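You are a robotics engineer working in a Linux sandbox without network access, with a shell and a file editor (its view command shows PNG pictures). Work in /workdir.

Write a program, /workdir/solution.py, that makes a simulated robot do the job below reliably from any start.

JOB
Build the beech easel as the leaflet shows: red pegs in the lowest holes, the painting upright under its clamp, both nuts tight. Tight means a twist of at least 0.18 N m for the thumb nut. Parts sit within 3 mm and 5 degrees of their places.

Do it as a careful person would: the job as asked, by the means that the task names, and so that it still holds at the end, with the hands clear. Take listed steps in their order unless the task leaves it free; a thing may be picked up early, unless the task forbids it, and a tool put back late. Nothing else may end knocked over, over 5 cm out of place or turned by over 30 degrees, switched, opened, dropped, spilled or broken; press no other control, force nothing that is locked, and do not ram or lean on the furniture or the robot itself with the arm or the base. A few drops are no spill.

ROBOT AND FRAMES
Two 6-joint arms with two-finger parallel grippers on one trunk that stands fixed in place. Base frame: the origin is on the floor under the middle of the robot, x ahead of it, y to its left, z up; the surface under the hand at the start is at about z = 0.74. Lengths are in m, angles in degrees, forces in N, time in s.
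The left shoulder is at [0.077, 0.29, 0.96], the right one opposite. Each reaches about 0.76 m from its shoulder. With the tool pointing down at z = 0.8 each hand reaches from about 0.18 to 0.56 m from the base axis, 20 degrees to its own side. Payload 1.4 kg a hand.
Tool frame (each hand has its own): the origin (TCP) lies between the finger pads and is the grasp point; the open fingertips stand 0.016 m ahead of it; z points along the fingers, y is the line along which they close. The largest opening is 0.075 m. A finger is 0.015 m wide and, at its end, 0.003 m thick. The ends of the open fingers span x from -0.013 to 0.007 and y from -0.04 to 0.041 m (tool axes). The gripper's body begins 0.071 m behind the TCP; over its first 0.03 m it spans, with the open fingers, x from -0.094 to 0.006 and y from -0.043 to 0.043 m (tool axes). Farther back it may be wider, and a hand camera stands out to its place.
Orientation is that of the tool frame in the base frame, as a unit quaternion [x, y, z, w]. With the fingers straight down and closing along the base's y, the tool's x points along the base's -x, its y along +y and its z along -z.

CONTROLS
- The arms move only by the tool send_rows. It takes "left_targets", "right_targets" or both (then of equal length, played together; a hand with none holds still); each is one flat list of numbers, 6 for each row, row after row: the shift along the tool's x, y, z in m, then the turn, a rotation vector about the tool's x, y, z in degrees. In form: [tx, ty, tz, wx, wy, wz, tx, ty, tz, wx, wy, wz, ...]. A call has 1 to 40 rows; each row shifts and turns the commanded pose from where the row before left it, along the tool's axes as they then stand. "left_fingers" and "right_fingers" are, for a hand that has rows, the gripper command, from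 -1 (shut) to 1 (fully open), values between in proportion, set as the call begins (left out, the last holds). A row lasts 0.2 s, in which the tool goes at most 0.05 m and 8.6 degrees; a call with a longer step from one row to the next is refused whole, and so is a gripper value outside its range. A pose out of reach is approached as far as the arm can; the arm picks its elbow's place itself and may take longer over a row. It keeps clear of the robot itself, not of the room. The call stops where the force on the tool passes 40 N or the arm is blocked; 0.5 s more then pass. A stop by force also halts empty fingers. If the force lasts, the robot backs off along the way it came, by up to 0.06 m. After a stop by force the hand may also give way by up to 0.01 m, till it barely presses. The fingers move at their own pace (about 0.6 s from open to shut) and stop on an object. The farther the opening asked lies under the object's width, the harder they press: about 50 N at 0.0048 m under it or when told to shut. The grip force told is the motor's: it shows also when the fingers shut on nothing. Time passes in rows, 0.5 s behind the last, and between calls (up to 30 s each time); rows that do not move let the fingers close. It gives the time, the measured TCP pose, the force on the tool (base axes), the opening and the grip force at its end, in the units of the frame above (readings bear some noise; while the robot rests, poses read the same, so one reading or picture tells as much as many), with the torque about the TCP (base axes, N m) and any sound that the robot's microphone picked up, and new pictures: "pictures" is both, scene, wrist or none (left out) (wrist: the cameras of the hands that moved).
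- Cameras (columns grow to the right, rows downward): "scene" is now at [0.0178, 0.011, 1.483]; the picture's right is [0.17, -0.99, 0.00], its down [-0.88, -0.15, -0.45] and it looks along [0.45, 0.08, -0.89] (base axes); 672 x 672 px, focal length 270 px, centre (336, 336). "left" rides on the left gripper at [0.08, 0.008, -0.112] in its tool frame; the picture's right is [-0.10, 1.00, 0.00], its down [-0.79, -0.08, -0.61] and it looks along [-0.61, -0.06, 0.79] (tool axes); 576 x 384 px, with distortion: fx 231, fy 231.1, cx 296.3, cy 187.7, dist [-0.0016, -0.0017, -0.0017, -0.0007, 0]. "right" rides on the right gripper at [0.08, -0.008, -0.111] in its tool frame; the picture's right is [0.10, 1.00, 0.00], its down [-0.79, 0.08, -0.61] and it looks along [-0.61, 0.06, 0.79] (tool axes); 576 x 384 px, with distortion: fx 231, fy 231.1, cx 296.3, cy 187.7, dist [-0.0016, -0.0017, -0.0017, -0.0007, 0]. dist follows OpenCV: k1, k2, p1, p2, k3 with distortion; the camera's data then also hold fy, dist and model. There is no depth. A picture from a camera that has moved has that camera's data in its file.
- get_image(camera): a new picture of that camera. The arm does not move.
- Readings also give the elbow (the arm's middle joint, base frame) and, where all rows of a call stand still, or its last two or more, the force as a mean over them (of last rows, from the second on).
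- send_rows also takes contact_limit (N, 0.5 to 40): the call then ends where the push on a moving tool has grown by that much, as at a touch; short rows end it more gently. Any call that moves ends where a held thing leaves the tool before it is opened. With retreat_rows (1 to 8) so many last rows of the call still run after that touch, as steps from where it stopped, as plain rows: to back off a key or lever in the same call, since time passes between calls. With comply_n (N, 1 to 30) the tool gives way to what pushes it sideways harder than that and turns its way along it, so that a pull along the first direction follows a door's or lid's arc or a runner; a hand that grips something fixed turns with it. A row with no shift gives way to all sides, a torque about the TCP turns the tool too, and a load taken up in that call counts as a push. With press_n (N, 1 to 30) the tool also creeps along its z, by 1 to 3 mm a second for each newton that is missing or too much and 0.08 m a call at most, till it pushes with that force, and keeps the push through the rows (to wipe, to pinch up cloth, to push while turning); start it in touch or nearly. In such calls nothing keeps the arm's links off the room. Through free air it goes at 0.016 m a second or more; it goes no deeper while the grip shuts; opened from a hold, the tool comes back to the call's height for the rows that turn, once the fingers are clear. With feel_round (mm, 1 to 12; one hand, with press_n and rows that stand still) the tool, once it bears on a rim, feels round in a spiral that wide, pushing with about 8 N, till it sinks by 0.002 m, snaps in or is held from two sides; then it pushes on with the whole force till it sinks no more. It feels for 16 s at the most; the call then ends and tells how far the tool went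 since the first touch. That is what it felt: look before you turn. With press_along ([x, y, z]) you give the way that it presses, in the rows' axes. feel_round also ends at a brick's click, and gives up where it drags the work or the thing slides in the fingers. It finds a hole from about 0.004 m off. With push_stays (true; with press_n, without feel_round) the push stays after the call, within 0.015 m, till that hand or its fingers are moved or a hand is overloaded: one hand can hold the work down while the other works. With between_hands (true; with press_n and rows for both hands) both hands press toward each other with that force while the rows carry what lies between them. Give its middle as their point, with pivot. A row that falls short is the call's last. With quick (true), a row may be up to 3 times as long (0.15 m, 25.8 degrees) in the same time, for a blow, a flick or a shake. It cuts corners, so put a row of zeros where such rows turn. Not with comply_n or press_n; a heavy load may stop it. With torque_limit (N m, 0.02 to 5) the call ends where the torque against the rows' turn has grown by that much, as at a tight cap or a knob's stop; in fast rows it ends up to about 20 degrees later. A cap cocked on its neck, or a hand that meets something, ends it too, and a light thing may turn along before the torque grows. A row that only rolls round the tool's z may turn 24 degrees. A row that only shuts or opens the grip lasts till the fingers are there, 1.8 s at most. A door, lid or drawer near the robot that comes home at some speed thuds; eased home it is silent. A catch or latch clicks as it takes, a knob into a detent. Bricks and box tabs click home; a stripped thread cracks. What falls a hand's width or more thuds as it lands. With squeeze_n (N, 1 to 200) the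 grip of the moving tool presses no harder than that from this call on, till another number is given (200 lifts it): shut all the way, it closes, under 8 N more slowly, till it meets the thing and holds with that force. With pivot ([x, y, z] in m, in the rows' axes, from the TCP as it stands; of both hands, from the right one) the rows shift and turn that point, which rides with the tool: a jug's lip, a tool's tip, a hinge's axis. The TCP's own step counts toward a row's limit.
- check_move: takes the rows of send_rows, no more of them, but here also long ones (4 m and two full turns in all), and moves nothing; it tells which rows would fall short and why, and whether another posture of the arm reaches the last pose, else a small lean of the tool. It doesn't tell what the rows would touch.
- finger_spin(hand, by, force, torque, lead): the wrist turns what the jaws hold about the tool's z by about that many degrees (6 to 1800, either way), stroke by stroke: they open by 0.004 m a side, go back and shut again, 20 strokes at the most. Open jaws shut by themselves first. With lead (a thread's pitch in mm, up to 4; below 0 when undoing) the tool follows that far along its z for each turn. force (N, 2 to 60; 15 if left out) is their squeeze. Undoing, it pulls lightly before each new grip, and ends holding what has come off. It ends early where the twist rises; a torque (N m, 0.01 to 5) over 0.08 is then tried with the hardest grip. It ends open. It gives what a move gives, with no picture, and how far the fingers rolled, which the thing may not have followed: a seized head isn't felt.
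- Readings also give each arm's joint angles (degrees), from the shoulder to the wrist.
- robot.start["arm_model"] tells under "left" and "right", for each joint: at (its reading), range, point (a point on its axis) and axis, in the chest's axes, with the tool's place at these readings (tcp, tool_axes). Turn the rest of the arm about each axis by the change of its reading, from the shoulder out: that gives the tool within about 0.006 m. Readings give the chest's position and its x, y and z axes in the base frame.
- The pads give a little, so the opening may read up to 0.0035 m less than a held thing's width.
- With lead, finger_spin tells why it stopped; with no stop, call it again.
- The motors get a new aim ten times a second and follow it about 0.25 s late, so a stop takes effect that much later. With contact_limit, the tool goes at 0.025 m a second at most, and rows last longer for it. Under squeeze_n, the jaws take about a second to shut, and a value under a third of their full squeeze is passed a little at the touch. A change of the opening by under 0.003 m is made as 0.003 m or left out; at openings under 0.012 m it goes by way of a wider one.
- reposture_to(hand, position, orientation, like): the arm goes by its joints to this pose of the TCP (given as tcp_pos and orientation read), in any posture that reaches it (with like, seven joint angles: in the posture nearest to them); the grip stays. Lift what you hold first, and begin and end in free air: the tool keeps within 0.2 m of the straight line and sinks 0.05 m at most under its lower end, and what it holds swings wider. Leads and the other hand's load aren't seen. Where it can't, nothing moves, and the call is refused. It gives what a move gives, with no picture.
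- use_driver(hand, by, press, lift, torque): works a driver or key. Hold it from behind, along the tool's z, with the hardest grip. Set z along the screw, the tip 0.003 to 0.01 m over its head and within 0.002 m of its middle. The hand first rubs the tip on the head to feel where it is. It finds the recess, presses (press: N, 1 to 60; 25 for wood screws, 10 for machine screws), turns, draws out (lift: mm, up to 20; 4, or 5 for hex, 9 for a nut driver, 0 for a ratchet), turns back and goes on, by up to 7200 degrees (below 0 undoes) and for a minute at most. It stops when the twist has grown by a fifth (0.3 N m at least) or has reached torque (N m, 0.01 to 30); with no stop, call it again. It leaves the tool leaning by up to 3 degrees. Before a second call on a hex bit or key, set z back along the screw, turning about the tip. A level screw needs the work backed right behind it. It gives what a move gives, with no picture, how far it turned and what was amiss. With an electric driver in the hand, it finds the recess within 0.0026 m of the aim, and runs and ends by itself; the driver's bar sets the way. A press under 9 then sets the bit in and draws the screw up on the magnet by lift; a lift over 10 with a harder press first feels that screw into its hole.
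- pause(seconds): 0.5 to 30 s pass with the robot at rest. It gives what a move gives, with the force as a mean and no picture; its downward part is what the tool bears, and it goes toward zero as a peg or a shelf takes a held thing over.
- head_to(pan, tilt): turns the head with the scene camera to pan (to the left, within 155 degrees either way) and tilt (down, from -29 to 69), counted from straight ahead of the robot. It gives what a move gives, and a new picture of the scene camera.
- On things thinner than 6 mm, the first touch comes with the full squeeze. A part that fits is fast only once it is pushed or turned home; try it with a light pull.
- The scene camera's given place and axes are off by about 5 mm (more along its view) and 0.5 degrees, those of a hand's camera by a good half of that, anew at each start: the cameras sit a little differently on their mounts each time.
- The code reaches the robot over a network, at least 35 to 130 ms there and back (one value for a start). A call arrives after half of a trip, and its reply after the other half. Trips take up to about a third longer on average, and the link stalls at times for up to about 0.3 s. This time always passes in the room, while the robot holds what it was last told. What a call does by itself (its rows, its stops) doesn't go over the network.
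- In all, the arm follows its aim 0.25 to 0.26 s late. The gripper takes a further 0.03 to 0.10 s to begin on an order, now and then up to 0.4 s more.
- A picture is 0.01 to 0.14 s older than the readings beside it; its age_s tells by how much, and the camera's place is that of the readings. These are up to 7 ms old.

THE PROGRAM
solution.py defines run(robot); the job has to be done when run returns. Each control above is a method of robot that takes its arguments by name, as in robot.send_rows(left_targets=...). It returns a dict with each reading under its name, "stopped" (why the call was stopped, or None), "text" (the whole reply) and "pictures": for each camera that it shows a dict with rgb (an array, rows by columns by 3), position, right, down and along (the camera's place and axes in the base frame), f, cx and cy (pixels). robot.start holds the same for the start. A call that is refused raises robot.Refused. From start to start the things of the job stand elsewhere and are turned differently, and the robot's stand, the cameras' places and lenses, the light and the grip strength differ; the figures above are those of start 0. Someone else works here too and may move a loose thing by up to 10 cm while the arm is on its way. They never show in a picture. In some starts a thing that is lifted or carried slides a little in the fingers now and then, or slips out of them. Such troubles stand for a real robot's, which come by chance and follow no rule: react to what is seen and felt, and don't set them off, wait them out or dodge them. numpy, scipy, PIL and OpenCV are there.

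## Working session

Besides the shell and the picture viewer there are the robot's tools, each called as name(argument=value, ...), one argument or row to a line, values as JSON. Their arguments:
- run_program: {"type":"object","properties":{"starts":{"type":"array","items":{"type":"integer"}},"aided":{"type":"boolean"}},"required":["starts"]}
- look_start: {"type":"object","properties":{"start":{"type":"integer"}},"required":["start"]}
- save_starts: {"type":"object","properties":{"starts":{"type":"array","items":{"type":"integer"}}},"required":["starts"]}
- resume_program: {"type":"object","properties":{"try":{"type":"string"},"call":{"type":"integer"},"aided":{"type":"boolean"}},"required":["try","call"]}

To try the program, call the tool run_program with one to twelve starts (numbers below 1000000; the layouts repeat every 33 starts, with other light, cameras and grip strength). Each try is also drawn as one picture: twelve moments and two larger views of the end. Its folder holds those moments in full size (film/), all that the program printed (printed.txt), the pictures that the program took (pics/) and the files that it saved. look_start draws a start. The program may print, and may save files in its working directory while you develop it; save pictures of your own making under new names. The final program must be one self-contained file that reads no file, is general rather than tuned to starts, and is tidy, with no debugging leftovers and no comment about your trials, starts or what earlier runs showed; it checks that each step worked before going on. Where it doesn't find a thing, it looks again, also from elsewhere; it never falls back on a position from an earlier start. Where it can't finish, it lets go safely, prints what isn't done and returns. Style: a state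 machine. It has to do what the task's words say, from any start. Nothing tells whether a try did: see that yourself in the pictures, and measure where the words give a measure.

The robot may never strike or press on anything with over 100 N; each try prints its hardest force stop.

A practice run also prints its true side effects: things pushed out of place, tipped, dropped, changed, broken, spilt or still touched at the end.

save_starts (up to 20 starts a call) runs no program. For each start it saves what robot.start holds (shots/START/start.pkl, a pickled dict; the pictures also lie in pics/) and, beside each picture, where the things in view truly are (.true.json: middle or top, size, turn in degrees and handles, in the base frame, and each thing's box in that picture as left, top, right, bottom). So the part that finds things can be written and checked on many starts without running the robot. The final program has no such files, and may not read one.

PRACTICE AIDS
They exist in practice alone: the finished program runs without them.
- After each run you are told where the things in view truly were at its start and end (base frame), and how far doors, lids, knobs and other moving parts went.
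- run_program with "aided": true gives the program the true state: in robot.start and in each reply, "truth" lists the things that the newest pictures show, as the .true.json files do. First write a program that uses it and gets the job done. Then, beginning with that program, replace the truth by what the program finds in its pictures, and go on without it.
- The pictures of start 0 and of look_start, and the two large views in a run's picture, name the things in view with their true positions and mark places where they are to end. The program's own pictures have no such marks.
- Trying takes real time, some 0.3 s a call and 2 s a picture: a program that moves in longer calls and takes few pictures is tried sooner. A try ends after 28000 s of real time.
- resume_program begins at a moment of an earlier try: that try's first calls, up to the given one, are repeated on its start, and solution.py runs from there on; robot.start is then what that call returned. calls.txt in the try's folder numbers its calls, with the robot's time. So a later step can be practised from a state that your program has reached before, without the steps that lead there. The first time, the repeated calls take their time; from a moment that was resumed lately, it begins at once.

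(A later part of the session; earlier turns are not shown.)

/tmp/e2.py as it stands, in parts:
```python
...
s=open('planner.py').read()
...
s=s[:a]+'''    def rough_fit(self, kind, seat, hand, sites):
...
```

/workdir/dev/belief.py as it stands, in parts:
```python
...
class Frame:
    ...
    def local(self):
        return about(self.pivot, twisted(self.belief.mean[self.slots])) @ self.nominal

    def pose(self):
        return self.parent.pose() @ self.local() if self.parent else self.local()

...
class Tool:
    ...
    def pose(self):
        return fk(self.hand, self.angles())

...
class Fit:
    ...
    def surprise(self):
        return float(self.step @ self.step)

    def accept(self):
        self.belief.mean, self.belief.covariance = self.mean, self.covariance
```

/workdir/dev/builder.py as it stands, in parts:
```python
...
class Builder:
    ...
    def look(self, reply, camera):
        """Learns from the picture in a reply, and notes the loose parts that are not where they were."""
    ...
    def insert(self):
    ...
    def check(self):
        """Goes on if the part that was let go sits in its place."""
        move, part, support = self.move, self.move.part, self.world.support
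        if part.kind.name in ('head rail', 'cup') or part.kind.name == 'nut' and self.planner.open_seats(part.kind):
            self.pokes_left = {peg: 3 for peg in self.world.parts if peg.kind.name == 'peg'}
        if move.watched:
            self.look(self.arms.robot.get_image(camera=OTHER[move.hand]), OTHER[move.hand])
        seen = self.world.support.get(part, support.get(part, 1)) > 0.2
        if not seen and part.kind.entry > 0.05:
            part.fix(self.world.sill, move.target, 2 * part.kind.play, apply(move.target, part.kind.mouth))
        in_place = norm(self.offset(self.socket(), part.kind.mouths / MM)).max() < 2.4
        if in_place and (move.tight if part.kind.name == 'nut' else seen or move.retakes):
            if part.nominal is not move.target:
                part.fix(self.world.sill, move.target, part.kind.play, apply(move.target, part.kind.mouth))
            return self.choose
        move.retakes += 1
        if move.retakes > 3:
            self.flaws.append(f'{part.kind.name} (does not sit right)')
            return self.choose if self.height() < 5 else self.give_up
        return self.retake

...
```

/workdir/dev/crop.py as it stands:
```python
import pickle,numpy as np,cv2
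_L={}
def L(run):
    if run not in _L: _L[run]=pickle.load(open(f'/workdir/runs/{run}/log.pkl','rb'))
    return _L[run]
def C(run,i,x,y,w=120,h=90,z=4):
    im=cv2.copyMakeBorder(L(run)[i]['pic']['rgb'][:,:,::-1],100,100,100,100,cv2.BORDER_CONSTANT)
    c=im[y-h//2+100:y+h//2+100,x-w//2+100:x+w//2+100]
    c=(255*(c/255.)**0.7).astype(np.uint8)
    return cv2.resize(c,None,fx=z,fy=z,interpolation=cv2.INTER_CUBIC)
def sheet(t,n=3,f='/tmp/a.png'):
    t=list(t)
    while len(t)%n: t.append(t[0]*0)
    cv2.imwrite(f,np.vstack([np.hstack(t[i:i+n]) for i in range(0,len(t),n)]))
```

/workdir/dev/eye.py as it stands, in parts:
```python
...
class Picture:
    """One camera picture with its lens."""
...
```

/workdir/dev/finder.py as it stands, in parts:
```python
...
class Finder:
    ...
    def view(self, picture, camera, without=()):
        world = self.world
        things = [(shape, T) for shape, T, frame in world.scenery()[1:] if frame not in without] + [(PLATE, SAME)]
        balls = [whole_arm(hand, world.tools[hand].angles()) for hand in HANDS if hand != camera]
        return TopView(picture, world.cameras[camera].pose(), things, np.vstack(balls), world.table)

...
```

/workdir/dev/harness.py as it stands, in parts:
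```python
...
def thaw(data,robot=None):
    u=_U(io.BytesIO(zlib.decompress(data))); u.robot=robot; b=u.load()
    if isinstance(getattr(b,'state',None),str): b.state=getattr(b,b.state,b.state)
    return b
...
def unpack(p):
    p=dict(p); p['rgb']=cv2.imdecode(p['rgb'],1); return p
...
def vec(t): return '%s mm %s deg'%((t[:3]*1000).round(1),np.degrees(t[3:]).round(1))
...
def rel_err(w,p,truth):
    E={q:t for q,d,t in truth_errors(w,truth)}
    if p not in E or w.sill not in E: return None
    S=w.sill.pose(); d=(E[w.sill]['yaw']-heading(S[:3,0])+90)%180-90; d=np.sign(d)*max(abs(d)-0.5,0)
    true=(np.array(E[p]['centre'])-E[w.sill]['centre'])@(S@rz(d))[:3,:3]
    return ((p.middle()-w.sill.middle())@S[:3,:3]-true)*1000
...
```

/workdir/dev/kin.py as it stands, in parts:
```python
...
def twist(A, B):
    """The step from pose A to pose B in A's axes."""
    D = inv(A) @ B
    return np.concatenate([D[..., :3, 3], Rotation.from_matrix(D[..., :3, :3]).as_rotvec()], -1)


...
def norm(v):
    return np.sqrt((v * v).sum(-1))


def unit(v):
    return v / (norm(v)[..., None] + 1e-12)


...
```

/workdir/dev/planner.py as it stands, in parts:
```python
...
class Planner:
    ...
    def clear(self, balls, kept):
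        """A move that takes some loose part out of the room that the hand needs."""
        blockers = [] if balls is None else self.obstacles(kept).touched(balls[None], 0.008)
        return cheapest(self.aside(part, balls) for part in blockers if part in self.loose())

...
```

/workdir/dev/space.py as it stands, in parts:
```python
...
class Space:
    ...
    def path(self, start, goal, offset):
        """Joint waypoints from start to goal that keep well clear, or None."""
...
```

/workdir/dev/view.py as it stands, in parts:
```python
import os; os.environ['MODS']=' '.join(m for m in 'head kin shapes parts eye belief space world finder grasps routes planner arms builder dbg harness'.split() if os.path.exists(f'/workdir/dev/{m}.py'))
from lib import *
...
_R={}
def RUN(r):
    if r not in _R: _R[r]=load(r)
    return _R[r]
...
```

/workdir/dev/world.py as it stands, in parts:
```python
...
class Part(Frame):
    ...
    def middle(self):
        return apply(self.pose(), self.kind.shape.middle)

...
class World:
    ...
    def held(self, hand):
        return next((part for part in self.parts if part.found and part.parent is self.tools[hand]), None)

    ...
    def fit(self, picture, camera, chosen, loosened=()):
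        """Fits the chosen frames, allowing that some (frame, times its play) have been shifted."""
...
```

```bash
cd /workdir/dev; cat > /tmp/t1.py <<'E'
import sys; sys.path.insert(0,'/workdir/dev')
from view import *
r=sys.argv[1]; a,b=int(sys.argv[2]),int(sys.argv[3])
last=None
for n,cam,st,pic,truth in RUN(r)['looks']:
    if a<=n<=b:
        B=thaw(st); w=B.world; s=[]
        for p in w.parts:
            if p.kind.name in('upright','head rail') and p.seat is not None:
                s.append('%s %s'%(p.kind.name[:2],vec(twist(p.nominal,p.local()))))
        m=B.move
        if s!=last: print(n,cam,B.state.__name__ if not isinstance(B.state,str) else B.state,' | '.join(s).replace(' mm','').replace(' deg',''))
        last=s
E
python3 /tmp/t1.py 046_start16 690 770 | cut -c1-210; sed -n 715,742p ../runs/046_start16/out.txt | cut -c1-150
```

```text
692 right poke up [0.1 0.  0. ] [0.1 0.3 1. ] | up [ 0.1 -0.2  0.2] [ 0.1  0.2 -0.8] | he [-0.4  1.   0.1] [-0.3  0.   0.2]
694 right poke up [-0.1 -0.3 -0. ] [0.2 0.3 1.3] | up [ 0.2 -0.2  0.2] [ 0.   0.2 -0.6] | he [-0.4  1.1  0.1] [-0.4  0.   0.1]
696 right approach up [-0.1 -0.5 -0.1] [0.3 0.4 1.7] | up [ 0.2 -0.3  0.2] [ 0.1  0.2 -0.9] | he [-0.5  1.2  0.1] [-0.4  0.   0.1]
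697 right approach up [-0.1 -0.4 -0.2] [-0.2  0.7  1.8] | up [ 0.2 -0.3  0.2] [ 0.1  0.2 -0.8] | he [-0.5  1.4  0.1] [-0.4  0.   0.2]
702 right take up [-0.1 -0.3 -0.3] [-0.2  0.7  1.9] | up [ 0.2 -0.3  0.2] [ 0.1  0.2 -0.7] | he [-0.4  1.4  0.2] [-0.4  0.   0.2]
703 right offer up [-0.1 -0.3 -0.3] [-0.1  0.7  1.8] | up [ 0.1 -0.3  0.2] [ 0.1  0.2 -0.7] | he [-0.4  1.4  0.2] [-0.4  0.   0.3]
704 left look_on up [-0.  -0.3 -0.3] [-0.1  0.5  1.3] | up [ 0.4 -0.3  0.2] [-0.   0.2 -0.1] | he [-1.5  0.8  0.3] [-0.4  0.  -0.2]
706 right align up [-0.1 -0.3 -0.3] [-0.1  0.5  1.2] | up [ 0.4 -0.2  0.3] [-0.   0.2  0.1] | he [-1.6  0.6  0.4] [-0.3 -0.   0. ]
707 left align up [-0.1 -0.3 -0.3] [-0.1  0.4  1.1] | up [ 0.5 -0.2  0.3] [-0.1  0.2  0.4] | he [-1.4  0.7  0.4] [-0.4 -0.1  0. ]
710 right insert up [-0.1 -0.2 -0.3] [-0.1  0.4  1.2] | up [ 0.5 -0.1  0.3] [-0.1  0.2  0.5] | he [-1.5  0.6  0.4] [-0.4 -0.1  0.1]
711 left insert up [-0.1 -0.2 -0.3] [-0.1  0.4  1.1] | up [ 0.5 -0.2  0.3] [-0.1  0.2  0.7] | he [-1.4  0.6  0.4] [-0.4 -0.1  0.1]
713 right insert up [-0.1 -0.1 -0.2] [-0.   0.3  0.8] | up [ 0.4 -0.1  0.2] [-0.1  0.1  0.6] | he [-1.   0.4  0.3] [-0.3 -0.1  0.1]
714 left insert up [ 0.  -0.2 -0.2] [0.  0.3 1.1] | up [ 0.4 -0.1  0.2] [-0.1  0.1  1. ] | he [-0.9  0.5  0.3] [-0.3 -0.1  0. ]
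719 right regrip up [ 0.  -0.1 -0.1] [0.  0.3 0.8] | up [0.3 0.  0.1] [-0.1  0.1  0.9] | he [-0.8  0.4  0.2] [-0.2 -0.1  0.1]
720 left regrip up [ 0.1  0.  -0.1] [-0.   0.3  1. ] | up [0.3 0.  0.2] [-0.1  0.1  0.9] | he [-0.4  0.5  0.2] [-0.2 -0.1  0.1]
727 scene search up [ 0.2 -0.  -0.1] [0.  0.4 0.8] | up [0.3 0.2 0.2] [-0.2  0.1  1.5] | he [-1.   0.6  0.3] [-0.2 -0.2  0.3]
728 left approach up [ 0.3  0.  -0.1] [-0.   0.4  0.8] | up [-0.5  0.   0.1] [ 0.3 -1.2  1.6] | he [-1.1  0.1  0.3] [-0.1 -0.2  0.5]
729 left approach up [ 0.3  0.  -0.1] [-0.   0.4  0.8] | up [-0.5  0.   0.1] [ 0.3 -1.1  1.6] | he [-1.2  0.1  0.3] [-0.1 -0.2  0.5]
730 left approach up [ 0.3  0.  -0.1] [-0.   0.4  0.7] | up [-0.5  0.1  0.1] [ 0.3 -1.1  1.6] | he [-1.2  0.1  0.3] [-0.1 -0.2  0.5]
745 scene search up [0.2 0.1 0. ] [-0.   0.4  0.5] | up [0.4 1.1 0.1] [ 0.5 -1.4  1.1] | he [-1.1  0.   0.3] [-0.1 -0.2  0.5]
747 right approach up [0.2 0.1 0. ] [-0.   0.4  0.6] | up [0.5 1.2 0.1] [ 0.6 -1.5  1.6] | he [-1.2 -0.2  0.3] [-0.1 -0.2  0.5]
748 right approach up [0.2 0.1 0. ] [-0.   0.4  0.6] | up [0.6 1.2 0.1] [ 0.6 -1.5  1.6] | he [-1.2 -0.2  0.3] [-0.1 -0.2  0.5]
755 left look_on up [0.2 0.1 0. ] [-0.1  0.3  0.5] | up [1.1 1.3 0.7] [0.4 0.1 1. ] | he [-1.1 -0.2  0.3] [-0.2 -0.3  0.3]
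757 right align up [0.3 0.  0.1] [-0.   0.3  0.4] | up [ 1.   1.4 -0.5] [0.3 0.2 1.4] | he [-1.  -0.3  0.3] [-0.1 -0.2  0.2]
758 left align up [0.3 0.  0.1] [-0.   0.3  0.5] | up [ 1.2  1.3 -0.4] [0.2 0.1 1.2] | he [-0.9 -0.3  0.3] [-0.1 -0.2  0.2]
762 right insert up [-5.  -1.5  5.4] [ 0.4 -3.3  6. ] | up [ 1.   1.4 -0.3] [0.3 0.2 1.5] | he [-1.  -0.3  0.3] [-0.2 -0.2  0.1]
763 left insert up [-5.  -1.5  5.5] [ 0.4 -3.3  6. ] | up [ 0.9  1.5 -0.3] [0.3 0.2 1.3] | he [-1.  -0.3  0.3] [-0.2 -0.2  0.1]
766 right insert up [-5.2 -1.3  2.9] [ 0.1 -0.7  3.5] | up [ 0.6  1.1 -0.2] [0.2 0.2 1.1] | he [-0.7 -0.2  0.2] [-0.1 -0.1  0.1]
767 left insert up [-2.9 -0.6  2. ] [-0.2  1.1  2.3] | up [ 0.6  1.1 -0.2] [0.3 0.2 1. ] | he [-0.7 -0.2  0.2] [-0.1 -0.1 -0.3]
  look#702 nut:0.80 err [ 0.9  3.5 -1.6] sill [-14.  -7.   0.]
#702 1974s offer nut right seat 0
  look#703 pain:0.25 nut:0.71 err [-1.2  2.1 -2.3] sill [-13.  -7.   0.]
#703 1982s look_on nut right seat 0
  eye2#704  err [-0.7 -0.7  0.9] sill [-13.  -7.   0.]
#704 1993s align nut right seat 0
  look#706 pain:0.18 nut:0.69 err [-2.3  1.4 -2.6] sill [-13.  -7.   0.]
  eye2#707 nut:0.09 err [-2.3  1.5 -2.5] sill [-13.  -7.   0.]
#707 1998s insert nut right seat 0
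   #709 r0 0 0 12.2 / 0 0 0  at 0.3 -0.1 13.5 / -1.8 -0.9 2.5  F 1 2 1
  look#710 pain:0.31 nut:0.65 err [-2.2  1.3 -2.5] sill [-13.  -7.   0.]
  eye2#711 nut:0.12 err [-2.1  1.3 -2.5] sill [-13.  -7.   0.]
   #711 r0 0 0 12.2 / 0 0 0  at 0.2 -0 13.3 / -1.9 -0.8 2.5  F 1 2 1
   #712 r0 0 0 4 / 0 0 0  at 0.3 0.3 7.5 / -2.7 -0.4 2.5  F 0 1 2
  look#713 nut:0.69 err [-1.9  1.3 -3.3] sill [-13.  -7.   0.]
  eye2#714 nut:0.07 err [-2.4  1.9 -3.3] sill [-13.  -7.   0.]
   #714 r0 SEEN h=7.5  at 0 0.7 7.5 / -2.8 -0.5 2.6  F 1 1 2
#714 2010s screw nut right seat 0
   turn #716 h=7.0 turned 170 late 0 T 0.04 F [3.0, 0.9, 5.1]
#716 2019s regrip nut right seat 0
  #718 heard: thud
  look#719 nut:0.04 
  eye2#720 nut:0.11 
  settle 1.3 [-0.6 -0.1  1.1 -0.2  0.2  0.3]
#720 2029s screw nut right seat 0
  #721 stopped in row 2 (right hand): the held thing left the tool; the commanded pose is now the measured one
Trouble: the right arm stopped: stopped in row 2 (right hand): the held thing left the tool; the commanded pose is now the measured one.
#721 2036s recover nut right seat 0
```

```bash
cd /workdir/dev; cat v.py; python3 v.py 046_start16 702:m:70:o 710:m:70 710:m:70:o 711:m:70 711:m:70:o 714:m:70
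```

```text
import sys; sys.path.insert(0,'/workdir/dev')
from view import *
# v.py RUN n[:raw] ... : crops round the joint of the held part
r=sys.argv[1]; ims=[]
for a in sys.argv[2:]:
    a=a.split(':'); n=int(a[0]); b,cam,pic,truth=looked(r,n); m=b.move; P=Picture(pic); k=m.part.kind
    p=b.point(k.mouth/MM) if m.seat is not None else m.part.middle()
    if 'c' in a and b.route: p=b.point(b.route[0].corner)
    if 'm' in a: p=m.part.middle()
    c=apply(inv(b.world.cameras[cam].pose()),p); px=P.project(c[None])[0].astype(int)
    size=[float(x) for x in a[1:] if x[0].isdigit()]; s=int((size[0] if size else 50)*MM*231/norm(c))
    x0,y0=np.clip(px[0]-s,0,P.width-2*s),np.clip(px[1]-s*3//4,0,P.height-2*(s*3//4))
    x0,y0=max(x0,0),max(y0,0)
    ims.append(cv2.resize(show(r,n,600/(2*s),(x0,y0,min(x0+2*s,P.width),min(y0+2*(s*3//4),P.height)),raw='o' not in a),(600,450)))
sheet(ims,min(len(ims),2))
```

View /tmp/a.png

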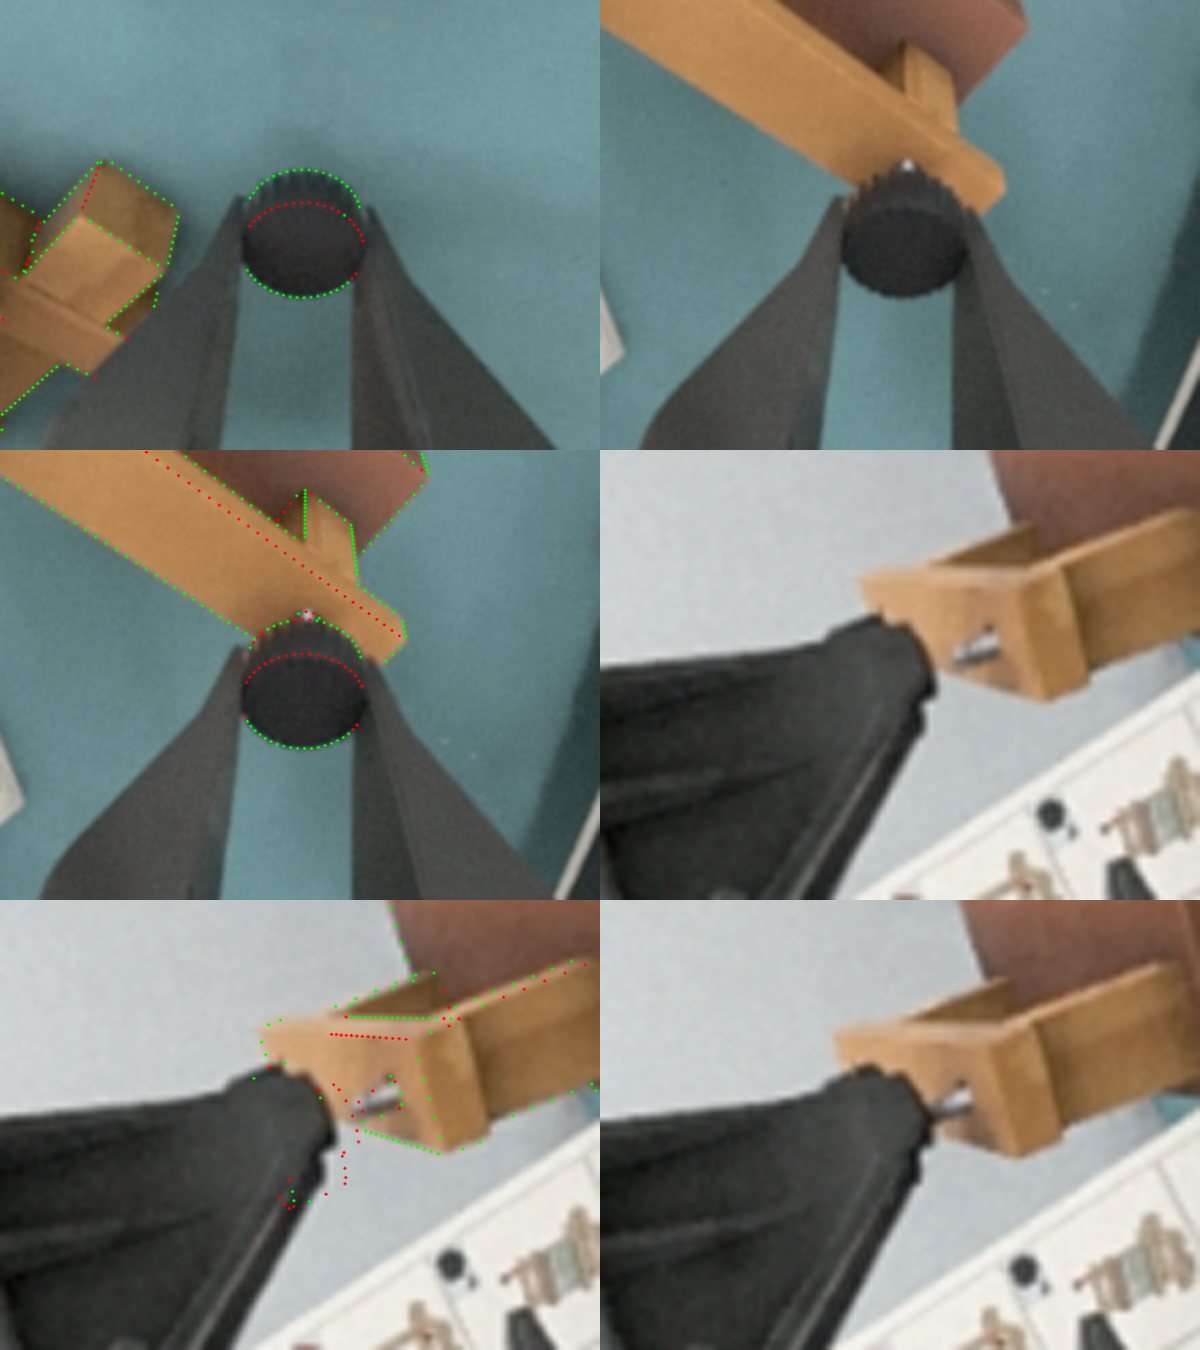

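```bash
cd /workdir/dev; sed -n 35,150p eye.py; cat > /tmp/t2.py <<'E'
import sys; sys.path.insert(0,'/workdir/dev')
from view import *
import glob,view
for r in sorted(glob.glob('/workdir/runs/046_*')):
    r=r.split('/')[-1]; L=RUN(r)['looks']
    for k,(n,cam,st,pic,truth) in enumerate(L[:-1]):
        if not truth: continue
        if b'nut' is None: continue
        if n<500: continue
        B=thaw(st); m=B.move; s=B.state if isinstance(B.state,str) else B.state.__name__
        if m and m.part.kind.name=='nut' and m.seat is not None and s in('look_on',) and B.world.held(m.hand):
            w=B.world; e=rel_err(w,m.part,truth)
            out=[]
            for j in (0,1,3,5):
                B2=thaw(L[k+j][2]); t=L[k+j-1][4] if j else truth
                e=rel_err(B2.world,B2.move.part,t) if t else None
                if e is None: out.append('-'); continue
                E=B2.world.sill.pose()[:3,:3]; C=B2.world.cameras[m.hand].pose(); d=unit(B2.move.part.middle()-C[:3,3]); ew=E@e
                out.append('ray %.1f across %.1f z %.1f'%(ew@d,norm(ew-d*(ew@d)),e[2]))
            print(r,n,' | '.join(out))
    view._R.clear()
E
time python3 /tmp/t2.py
```

```text
            return np.zeros(pixels.shape[:-1] + (3,), np.float32)
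        pixels = pixels.astype(np.float32)
        return cv2.remap(self.rgb if image is None else image, pixels[..., 0], pixels[..., 1], cv2.INTER_LINEAR,
                         borderMode=cv2.BORDER_REPLICATE)

    def tones(self, rgb):
        """Warmth (red against blue) and brightness, both as logarithms."""
        rgb = np.maximum(rgb, 0) + self.dark
        return np.log(rgb[..., 0] / rgb[..., 2]), np.log(rgb @ LUMA)


def cast(things, eye, rays):
    """First meeting of rays with things (shape, pose): distance, normal, surface and the thing's number."""
    n = len(rays)
    distance, normal = np.full(n, np.inf), np.tile(UP, (n, 1))
    surface, owner = np.zeros(n, int), np.full(n, -1)
    for k, (shape, T) in enumerate(things):
        origin, local = T[:3, :3].T @ (eye - T[:3, 3]), rays @ T[:3, :3]
        with np.errstate(divide='ignore', invalid='ignore'):
            a, b = (shape.lo - 1e-5 - origin) / local, (shape.hi + 1e-5 - origin) / local
        enter, leave = np.minimum(a, b).max(1), np.maximum(a, b).min(1)
        near = np.nonzero((enter <= leave) & (leave > 0) & (enter < distance))[0]
        if len(near):
            d, nrm, s = shape.cast(origin, local[near])
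            first = d < distance[near]
            hit = near[first]
            distance[hit], normal[hit], surface[hit], owner[hit] = d[first], nrm[first] @ T[:3, :3].T, s[first], k
    return distance, normal, surface, owner


class Edges:
    """The edge points of some things that a picture should show, and the steps in colour found across each."""

    def __init__(self, picture, camera, things, wanted, spacing=4.0):
        self.picture, self.camera = picture, camera
        eye, f = camera[:3, 3], picture.f[0]
        rows = [np.zeros((0, 11))]
        for k in wanted:
            shape, T = things[k]
            if not shape.lines and not shape.circles:
                continue
            local_eye = apply(inv(T), eye)
            away = max(np.linalg.norm(local_eye - np.clip(local_eye, shape.lo, shape.hi)), 0.06)
            p, t, e = shape.outline(local_eye, spacing * away / f)
            rows.append(np.c_[apply(T, p), t @ T[:3, :3].T, p, e + 1000 * k, np.full(len(p), k)])
        rows = np.vstack(rows)
        seen = apply(inv(camera), rows[:, :3])
        rows = rows[(seen[:, 2] > 0.02) & picture.inside(picture.project(seen), 4)]
        ray = rows[:, :3] - eye
        away = np.linalg.norm(ray, axis=1)
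        across = np.cross(ray, rows[:, 3:6]) / away[:, None]
        broad = np.linalg.norm(across, axis=1)
        across = unit(across)
        depth = ray @ camera[:3, 2]
        aside = across * (1.5 * depth / f)[:, None]
        met = cast(things, eye, unit(np.vstack([ray, ray - aside, ray + aside])))
        distance, normal, surface, owner = [m.reshape(3, len(rows), *m.shape[1:]) for m in met]
        front = (owner[1:] != rows[:, 10]) & (distance[1:] < away - 0.004)
        warmth, light = WARMTH[surface[1:]], BRIGHTNESS[surface[1:]] + 0.5 * (normal[1:, :, 2] - 1)
        alike = (surface[1] == surface[2]) & ((normal[1] * normal[2]).sum(1) > 0.93)
        keep = ((distance[0] > away - 0.0006) & (broad > 0.25) & ~front.any(0) & ~alike
                & (owner[1:] == rows[:, 10]).any(0))
        rows, self.warmth, self.light = rows[keep], warmth[:, keep], light[:, keep]
        self.point, self.local = rows[:, :3], rows[:, 6:9]
        with np.errstate(invalid='ignore'):
            bold = (np.abs(np.diff(self.warmth, axis=0)) > 0.7) | (np.abs(np.diff(self.light, axis=0)) > 0.7)
        self.plain = np.where(bold[0], 1.0, 0.35)
        self.edge, self.thing = rows[:, 9].astype(int), rows[:, 10].astype(int)
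        self.pixel = self.pixels(self.point)
        along = unit(self.pixels(self.point + 1e-4 * rows[:, 3:6]) - self.pixel)
        self.normal = along[:, ::-1] * [1, -1]
        self.gain = np.stack([((self.pixels(self.point + 1e-5 * e) - self.pixel) * self.normal).sum(1) / 1e-5
                              for e in np.eye(3)], 1)
        side = np.sign((self.gain * across[keep]).sum(1))[:, None]
        self.normal, self.gain = self.normal * side, self.gain * side

    def pixels(self, points):
        return self.picture.project(apply(inv(self.camera), points))

    def search(self, reach):
        """Scores the colour steps within reach pixels of each point against the step expected there."""
        t = np.arange(-2 * int(reach) - 6, 2 * int(reach) + 7) / 2.0
        line = self.pixel[:, None] + t[:, None] * self.normal[:, None]
        along = (self.normal[:, ::-1] * [1, -1])[:, None]
        rgb = sum(self.picture.sample(line + s * along) for s in (-1.2, 0.0, 1.2)) / 3
        slope = (rgb[:, 6:-4] - rgb[:, 4:-6]) + 0.7 * (rgb[:, 7:-3] - rgb[:, 3:-7])
        slope = np.linalg.norm(slope + 0.7 * slope.mean(-1, keepdims=True), axis=-1)
        a, b, c = slope[:, :-2], slope[:, 1:-1], slope[:, 2:]
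        peak = (b > a) & (b >= c) & self.picture.inside(line[:, 6:-6], 2)
        place = t[6:-6] + 0.25 * (a - c) / np.minimum(a - 2 * b + c, -1e-6)
        before = self.picture.tones((rgb[:, 1:-11] + rgb[:, 2:-10] + rgb[:, 3:-9]) / 3)
        after = self.picture.tones((rgb[:, 9:-3] + rgb[:, 10:-2] + rgb[:, 11:-1]) / 3)
        warmer, brighter = after[0] - before[0], after[1] - before[1]
        want_warmer, want_brighter = [(v[1] - v[0])[:, None] for v in (self.warmth, self.light)]
        with np.errstate(invalid='ignore', divide='ignore'):
            by_colour = np.clip(warmer / want_warmer * 2.2 - 0.2, 0, 1)
            by_light = np.where(np.abs(want_brighter) > 0.22, np.clip(brighter * np.sign(want_brighter) / 0.2 - 0.2, 0, 1),
                                0.6 * np.clip(np.hypot(brighter, 0.5 * warmer) / 0.2 - 0.3, 0, 1))
            by_either = np.fmax(by_light, by_colour * np.isnan(want_brighter) * (np.abs(want_warmer) > 0.4))
            score = np.where(np.abs(want_warmer) > 0.7, by_colour, by_either)
            for tone, want in zip((before[0], after[0]), self.warmth):
                score = score * np.nan_to_num(np.clip((0.95 - np.abs(tone - want[:, None])) / 0.35, 0, 1), nan=1.0)
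        strongest = maximum_filter1d(b, 9, axis=1)
        score = np.where(peak, score * np.clip(2.5 * b / (strongest + 1e-6) - 1.25, 0, 1), 0.0)
        best = np.argsort(-score, axis=1)[:, :min(8, 2 + int(reach) // 3)]
        self.score, self.place = np.take_along_axis(score, best, 1), np.take_along_axis(place, best, 1)
        self.place = np.where(self.score > 0, self.place, 0.0)
        return self

    def match(self, moved, width):
        """For points moved by so many pixels: where their edges lie, and how sure that is (0 to 1)."""
        like = self.score * np.exp(-0.5 * ((self.place - moved[:, None]) / width) ** 2)
        sharp = like ** 3
        sure = like.max(1)
        return (sharp * self.place).sum(1) / (sharp.sum(1) + 1e-30), sure

046_start1 841 ray 0.3 across 2.3 z -1.1 | ray 10.1 across 9.3 z -7.3 | ray 4.9 across 3.5 z -5.9 | ray 3.1 across 3.6 z -4.0
046_start1 870 ray -1.0 across 1.4 z 1.3 | ray 0.4 across 2.8 z -2.1 | ray 1.9 across 3.2 z -3.6 | ray -0.7 across 2.6 z 0.6
046_start1 1046 ray 2.6 across 0.5 z -1.7 | ray 11.3 across 11.0 z -15.3 | ray 1.4 across 1.5 z -0.5 | ray 6.4 across 4.7 z -7.7
046_start10 661 ray 3.4 across 1.1 z -2.1 | ray 7.5 across 4.4 z -8.4 | ray 4.1 across 3.8 z -5.4 | ray 2.5 across 3.2 z -4.0
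046_start10 809 ray 2.3 across 0.8 z -0.9 | ray 17.8 across 15.7 z -23.5 | ray 0.6 across 2.0 z 1.0 | ray 4.6 across 5.2 z -6.9
046_start11 852 ray 0.7 across 1.8 z 0.7 | ray 18.9 across 16.2 z -24.8 | ray 0.4 across 2.0 z 1.1 | ray 5.2 across 4.3 z -6.7
046_start11 1045 ray 0.8 across 1.1 z 0.3 | ray 17.6 across 24.9 z -30.1 | ray 0.1 across 1.6 z 1.3 | ray 3.8 across 4.3 z -5.7
046_start16 704 ray 3.4 across 0.7 z -3.0 | ray 10.5 across 5.0 z -10.9 | ray 2.5 across 1.7 z -2.2 | ray 8.3 across 2.9 z -8.4
046_start16 755 ray 2.0 across 0.8 z -1.5 | ray 8.3 across 6.3 z -10.3 | ray 6.1 across 18.6 z -0.6 | ray 10.1 across 9.2 z -12.6
046_start16 888 ray 2.8 across 2.8 z -0.3 | ray 17.0 across 28.5 z -32.5 | ray 1.1 across 3.1 z 0.0 | ray 5.6 across 3.8 z -6.4
046_start19 727 ray 2.8 across 1.6 z -0.7 | ray 9.6 across 4.0 z -9.1 | ray 2.4 across 0.2 z -1.4 | ray 5.3 across 3.2 z -5.7
046_start19 925 ray 0.7 across 0.6 z -0.4 | ray 15.4 across 17.4 z -23.2 | ray -0.3 across 0.4 z -0.0 | ray 4.0 across 6.6 z -7.6
046_start2 803 ray 1.9 across 0.7 z -0.8 | ray 8.5 across 4.9 z -8.4 | ray 4.3 across 3.4 z -4.6 | ray 0.6 across 8.0 z -4.2
046_start22 786 ray 2.7 across 1.4 z -1.5 | ray 7.2 across 4.6 z -5.6 | ray 6.2 across 2.0 z -6.2 | ray 3.3 across 2.8 z -4.2
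046_start22 1206 ray 1.0 across 0.8 z -0.2 | ray 7.5 across 3.4 z -6.8 | ray 0.4 across 2.0 z -1.8 | ray 3.9 across 4.3 z -5.8
046_start6 717 ray 2.2 across 2.1 z -0.3 | ray 10.6 across 10.2 z -13.8 | ray 3.6 across 3.0 z -2.7 | ray 4.2 across 2.2 z -4.6
046_start6 948 ray 2.7 across 1.9 z -0.3 | ray 22.5 across 21.6 z -30.0 | ray 0.2 across 4.6 z 0.1 | ray 3.2 across 1.7 z -2.9
046_start6 976 ray 1.1 across 1.4 z -0.1 | ray 4.1 across 4.0 z -5.6 | ray 2.0 across 1.5 z -0.5 | ray 3.2 across 3.1 z -3.4
046_start6 999 ray 0.8 across 2.2 z 0.7 | ray -0.4 across 1.0 z -0.5 | ray 3.5 across 2.7 z -3.4 | ray 6.7 across 6.2 z -8.5
046_start7 742 ray 1.1 across 0.7 z -0.3 | ray 22.7 across 18.4 z -28.8 | ray -1.7 across 11.8 z -4.1 | ray 1.2 across 2.7 z -2.9
046_start7 976 ray 0.3 across 1.8 z 0.8 | ray -0.8 across 14.7 z 9.9 | ray 2.5 across 3.1 z -3.6 | ray 9.0 across 11.9 z -14.6
046_start7 1011 ray -0.7 across 1.9 z 1.9 | ray 14.1 across 26.0 z -29.5 | ray 1.6 across 1.9 z 0.9 | ray 3.4 across 2.1 z -3.3
046_start9 755 ray 2.9 across 1.9 z -1.1 | ray 10.5 across 3.2 z -7.3 | ray 0.5 across 3.0 z -0.5 | ray 1.7 across 1.1 z -0.6
046_start9 782 ray -1.1 across 1.5 z 1.8 | ray 3.4 across 3.8 z -5.1 | ray -0.8 across 2.5 z 1.1 | ray 1.5 across 1.0 z -1.8
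046_start9 803 ray -1.0 across 1.5 z 1.7 | ray 1.6 across 4.2 z -4.1 | ray 1.9 across 1.3 z -2.0 | ray 3.4 across 1.7 z -3.6
046_start9 1013 ray -1.8 across 0.7 z 0.8 | ray 4.8 across 8.7 z -9.6 | ray -1.4 across 0.9 z 1.0 | ray 2.5 across 4.1 z -4.7/tmp/t2.py:8: SyntaxWarning: "is" with 'bytes' literal. Did you mean "=="?
  if b'nut' is None: continue

real	0m11.751s
user	0m9.617s
sys	0m2.008s
```

```bash
cd /workdir/dev; sed -n 108,193p belief.py; grep -n "def vantage" -A42 planner.py
```

```text
    def __init__(self, picture, camera, scenery, chosen):
        self.picture, self.camera, self.scenery, self.chosen = picture, camera, scenery, chosen
        self.belief = belief = camera.belief
        prior, root = belief.mean, belief.root()
        self.step, self.information, doubt = np.zeros(len(prior)), np.eye(len(prior)), None
        for _ in range(6):
            edges, rows = self.edges(7.0 if doubt is None or doubt > 3 else 4.0)
            if len(rows) < 5:
                break
            rows = rows @ root
            now = float(np.percentile(norm(rows), 85))
            doubt = now if doubt is None else min(now, doubt)
            moved = self.improve(edges, rows, doubt, doubt / now)
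            belief.mean = prior + root @ self.step
            if doubt < 1.0 and moved < 0.6:
                break
            doubt = max(doubt / 3, min(moved / 4, doubt * 0.9))
        self.mean, self.covariance = belief.mean, root @ np.linalg.solve(self.information, root.T)
        self.seen, self.support = self.judge()
        belief.mean = prior

    def edges(self, spacing):
        things = self.scenery()
        wanted = [k for k, thing in enumerate(things) if thing[2] in self.chosen]
        edges = Edges(self.picture, self.camera.pose(), [thing[:2] for thing in things], wanted, spacing)
        self.owners = [thing[2] for thing in things]
        rows, own = np.zeros((len(edges.point), len(self.belief.mean))), self.camera.jacobian()
        for k in np.unique(edges.thing):
            its = edges.thing == k
            gain = edges.gain[its]
            rows[its] = np.c_[gain, np.cross(edges.point[its], gain)] @ (things[k][2].jacobian() - own)
        return edges, rows

    def improve(self, edges, rows, doubt, share):
        """One round: a sampled search where the doubt (pixels) is large, then weighted least squares."""
        reach, width = int(np.clip(3 * doubt + 3, 4, 48)), float(np.clip(doubt / 3, 0.9, 5.0))
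        edges.search(reach)
        change = self.sample(edges, rows, reach, width, share) if doubt > 1.5 else np.zeros(len(self.step))
        _, edge, count = np.unique(edges.edge, return_inverse=True, return_counts=True)
        bias = 0.15 ** 2 + (0.12 * MM * norm(edges.gain)) ** 2
        for width in (width * 1.3, width, width, width):
            found, sure = edges.match(rows @ change, width)
            weight = sure / ((0.45 * width) ** 2 + count[edge] * (bias + (0.25 * (width - 0.9)) ** 2))
            self.information = np.eye(len(change)) + (rows.T * weight) @ rows
            change = np.linalg.solve(self.information, (rows.T * weight) @ found - self.step)
        self.step = self.step + change
        return float(np.percentile(np.abs(rows @ change), 90))

    def sample(self, edges, rows, reach, width, share):
        values, vectors = np.linalg.eigh(rows.T @ rows / len(rows))
        modes = vectors[:, -int(np.clip((np.sqrt(np.abs(values)) * share > 0.25 * width).sum(), 1, 6)):]
        moves = (rows @ modes)[::len(rows) // 500 + 1].astype(np.float32)
        grid = np.arange(-2 * reach, 2 * reach + 1) / 2
        like = (edges.score[..., None] * np.exp(-0.5 * ((edges.place[..., None] - grid) / width) ** 2)).max(1)
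        like = like[::len(rows) // 500 + 1]
        random = np.random.default_rng(0)
        mean, covariance = np.zeros(modes.shape[1]), np.eye(modes.shape[1]) * share ** 2 * 1.3
        for _ in range(4):
            tried = np.vstack([mean, random.multivariate_normal(mean, covariance, 700)]).astype(np.float32)
            index = np.clip(np.rint(2 * tried @ moves.T).astype(int) + 2 * reach, 0, 4 * reach)
            score = like[np.arange(len(like)), index].mean(1) - 0.004 * ((tried + self.step @ modes) ** 2).sum(1)
            best = tried[np.argsort(-score)[:20]]
            mean, covariance = best[0], np.atleast_2d(np.cov(best.T)) * 1.2 + 1e-9 * np.eye(len(mean))
        return modes @ mean

    def judge(self):
        """For each chosen frame: how many edge points should show, and what share of them does."""
        edges, _ = self.edges(4.0)
        sure = edges.search(3).match(np.zeros(len(edges.point)), 1.0)[1]
        seen, support = {}, {}
        for frame in self.chosen:
            its = np.isin(edges.thing, [k for k, owner in enumerate(self.owners) if owner is frame])
            seen[frame] = float(edges.plain[its].sum())
            support[frame] = float(sure[its] @ edges.plain[its] / (seen[frame] + 1e-9))
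        self.final = edges
        return seen, support

    def total(self):
        return sum(self.support[frame] * self.seen[frame] for frame in self.chosen)

    def surprise(self):
        return float(self.step @ self.step)

    def accept(self):
        self.belief.mean, self.belief.covariance = self.mean, self.covariance

262:    def vantage(self, hand, points, busy, blind):
263-        """Joint angles from which a hand's camera sees some points well, and from another side than the other does.
264-
265-        Along `blind`, if that is a direction, the other camera tells nothing.
266-        """
267-        world = self.world
268-        azimuth, elevation, away, roll = [a.ravel() for a in np.meshgrid(
269-            np.arange(0, 360, 12.0), (12, 24, 36, 50), (0.17, 0.2, 0.24, 0.29, 0.35, 0.42), (-70, -35, 0, 35, 70))]
270-        eyes = at(points.mean(0)) @ rz(azimuth) @ rx(90 + elevation) @ shift(z=-away) @ rz(roll) @ rx(-18)
271-        q = ik(hand, eyes @ inv(world.cameras[hand].local()))
272-        keep = joint_margin(q - self.offset(hand)) > 5
273-        q, eyes = q[keep], eyes[keep, :3, 3]
274-        things = [thing[:2] for thing in world.scenery()]
275-
276-        def sharpness(eye):
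277-            sight = points - eye
278-            clear = cast(things, eye, unit(sight))[0] > norm(sight) - 0.002
279-            on_way = eye + sight[:, None] * np.linspace(0, 1, 12)[:, None]
280-            clear &= Space.apart(np.pad(on_way, ((0, 0), (0, 0), (0, 1))), limbs) > 0.01
281-            across = np.eye(3) - 0.98 * unit(sight)[:, :, None] * unit(sight)[:, None]
282-            return across * (np.where(clear, 1, 0.15) / np.square(norm(sight)))[:, None, None]
283-
284-        limbs = arm_balls(link_frames(OTHER[hand], world.tools[OTHER[hand]].angles()))
285-        sighted = np.eye(3) - 0.95 * np.outer(blind, blind)
286-        first = sighted @ sharpness(world.cameras[OTHER[hand]].pose()[:3, 3]) @ sighted
287-        free = Space(hand, world.opening[hand], self.obstacles(), other=busy).clearance(q) > 0.022
288-        doubt = [np.trace(np.linalg.inv(first + sharpness(eye)), axis1=1, axis2=2).sum()
289-                 * (1 + (norm(eye - world.cameras[hand].pose()[:3, 3]) < 0.06)) for eye in eyes[free]]
290-        return q[free][np.argmin(doubt)] if doubt else None
291-
292-    # -------- the next move
293-
294-    def next_move(self, kind):
295-        """The next move toward filling a seat of this kind, or None."""
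296-        for part in filter(self.intrudes, self.loose()):
297-            move = self.aside(part) or self.unblock(part)
298-            if move:
299-                return move
300-        parts = self.loose(kind)
301-        for part in filter(Part.overturned, parts):
302-            move = self.tip(part) or self.unblock(part)
303-            if move:
304-                return move
```

```bash
cd /workdir/dev; cat > /tmp/t3.py <<'E'
import sys; sys.path.insert(0,'/workdir/dev')
from view import *
import glob,view
A=[]
for r in sorted(glob.glob('/workdir/runs/046_*'))[int(sys.argv[1])::2]:
    r=r.split('/')[-1]; L=RUN(r)['looks']; c=0
    for k,(n,cam,st,pic,truth) in enumerate(L[:-1]):
        if not truth or n<600: continue
        B=thaw(st); m=B.move; s=B.state if isinstance(B.state,str) else B.state.__name__
        if m and m.part.kind.name=='nut' and m.seat is not None and s in('align',) and B.world.held(m.hand) and cam!=m.hand:
            w=B.world; P=Picture(unpack(pic)); p=m.part
            e0=rel_err(w,p,truth)
            if e0 is None: continue
            sup=w.look(P,cam); e1=rel_err(w,p,truth)
            o=w.fit(P,cam,[p],[(p,1)]); o.accept(); e2=rel_err(w,p,truth)
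            print(r[4:],n,e0.round(1),'-> %.2f'%sup.get(p,-1),e1.round(1),'-> %.2f seen %.0f'%(o.support[p],o.seen[p]),e2.round(1),'surp %.1f'%o.surprise())
    view._R.clear()
E
(python3 /tmp/t3.py 0 > /tmp/o0 & python3 /tmp/t3.py 1 > /tmp/o1; wait); cat /tmp/o0 /tmp/o1
```

```text
start1 844 [-0.2  0.9  0.1] -> 0.21 [0.  0.2 0.5] -> 0.30 seen 13 [-2.2  2.4  0.1] surp 1.2
start1 857 [1.9 3.  0.4] -> 0.30 [2.6 3.  0.9] -> 0.35 seen 11 [3.5 2.  0.4] surp 0.4
start1 873 [1.  0.3 1.3] -> 0.45 [0.8 0.3 1.1] -> 0.45 seen 9 [0.  1.  0.8] surp 0.4
start1 883 [0.4 1.2 0.1] -> 0.51 [0.7 0.8 0.9] -> 0.54 seen 9 [-0.2  1.7  1.3] surp 0.2
start1 1049 [-0.3  0.7 -0.7] -> -1.00 [-0.4  0.4 -0.4] -> 0.57 seen 6 [-0.4  0.3  0.2] surp 0.4
start11 855 [0.5 1.1 1.1] -> 0.62 [0.5 1.  1.1] -> 0.67 seen 10 [0.6 1.1 1.6] surp 0.1
start11 1048 [-0.1  0.6  1.4] -> 0.74 [-0.1  0.6  1.5] -> 0.76 seen 15 [-0.   0.9  1.4] surp 0.3
start19 730 [-1.9  1.1  0.7] -> 0.15 [-1.7  0.9  0.9] -> 0.16 seen 13 [-3.3  2.6  6.7] surp 8.0
start19 928 [-0.2 -0.1  0.2] -> -1.00 [-0.2 -0.3  0.4] -> 0.45 seen 7 [-0.2 -0.6  1.5] surp 0.7
start22 789 [-0.9  0.8 -0. ] -> -1.00 [-0.6  0.6  0.6] -> 0.44 seen 5 [-1.1  0.7  1.7] surp 0.2
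start22 1209 [-0.5  0.6  0.4] -> -1.00 [-0.5  0.6  0.4] -> 0.50 seen 7 [-0.4  1.   0.9] surp 0.5
start6 720 [-0.   0.7  0.5] -> 0.25 [-0.   0.6  0.6] -> 0.27 seen 13 [0.  1.2 1.3] surp 0.4
start6 951 [ 0.8  1.9 -0.3] -> -1.00 [0.7 0.9 0.1] -> 0.45 seen 6 [0.7 1.2 0.9] surp 0.1
start6 963 [0.6 1.4 0.5] -> -1.00 [0.7 1.3 0.7] -> 0.45 seen 5 [0.7 1.6 1.8] surp 0.2
start6 979 [1.  0.7 0.6] -> -1.00 [1.1 0.7 0.6] -> 0.55 seen 6 [1.1 1.3 1.2] surp 0.6
start6 990 [1.1 1.5 0.2] -> -1.00 [1.2 1.5 0.3] -> 0.54 seen 6 [1.2 2.1 1.1] surp 0.6
start6 1002 [1.7 1.9 0.2] -> -1.00 [1.7 1.9 0.3] -> 0.48 seen 5 [1.8 1.9 1.1] surp 0.5
start10 664 [-1.3 -0.3  0.3] -> 0.59 [-1.1 -1.5  0.9] -> 0.61 seen 11 [-1.  -1.6  1.5] surp 0.4
start10 812 [0.1 1.5 0.7] -> -1.00 [-0.2  0.5  1.1] -> 0.57 seen 6 [-0.2  0.6  1.9] surp 1.3
start16 707 [-2.3  1.4 -2.6] -> 0.09 [-2.3  1.5 -2.5] -> 0.52 seen 8 [-1.7  0.4  1.4] surp 1.9
start16 758 [-0.4  0.6 -1.9] -> 0.16 [-0.4  0.3 -1.8] -> 0.49 seen 7 [-0.  -0.3  1.2] surp 2.0
start16 891 [-1.  2. -0.] -> 0.39 [-1.1  1.6  0.1] -> 0.41 seen 8 [-1.4  0.3 -0.6] surp 0.7
start2 806 [0.7 0.6 0.9] -> 0.35 [0.8 0.3 1.2] -> 0.35 seen 11 [0.8 0.2 1.3] surp 0.5
start7 745 [ 0.3 -0.2  0.9] -> 0.67 [ 0.5 -0.4  0.9] -> 0.68 seen 17 [ 0.5 -0.2  1.2] surp 0.0
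start7 979 [1.3 0.9 0.7] -> 0.37 [1.2 1.  0.7] -> 0.39 seen 10 [1. 2. 1.] surp 0.2
start7 1014 [0.8 1.4 0.8] -> -1.00 [0.8 1.5 0.8] -> 0.53 seen 7 [0.9 1.6 1.4] surp 0.5
start9 758 [0.3 1.6 1.7] -> 0.27 [0.2 1.3 2. ] -> 0.34 seen 11 [0.2 1.1 2.3] surp 0.4
start9 772 [0.2 1.3 1.4] -> 0.31 [0.3 1.  1.7] -> 0.34 seen 9 [0.2 0.9 2.3] surp 0.2
start9 785 [1.1 0.1 0.8] -> 0.37 [ 1.1 -0.1  0.9] -> 0.45 seen 6 [1.2 0.  1.7] surp 0.3
start9 795 [0.7 0.6 1.2] -> -1.00 [0.8 0.4 1.3] -> 0.57 seen 5 [0.9 0.6 2. ] surp 0.2
start9 806 [0.4 0.  1.1] -> 0.26 [0.4 0.1 1.1] -> 0.30 seen 9 [0.6 0.5 1.4] surp 0.1
start9 1016 [-0.3 -1.5  0.7] -> -1.00 [-0.3 -1.8  1.1] -> 0.58 seen 6 [-0.3 -1.2  2. ] surp 0.4
```

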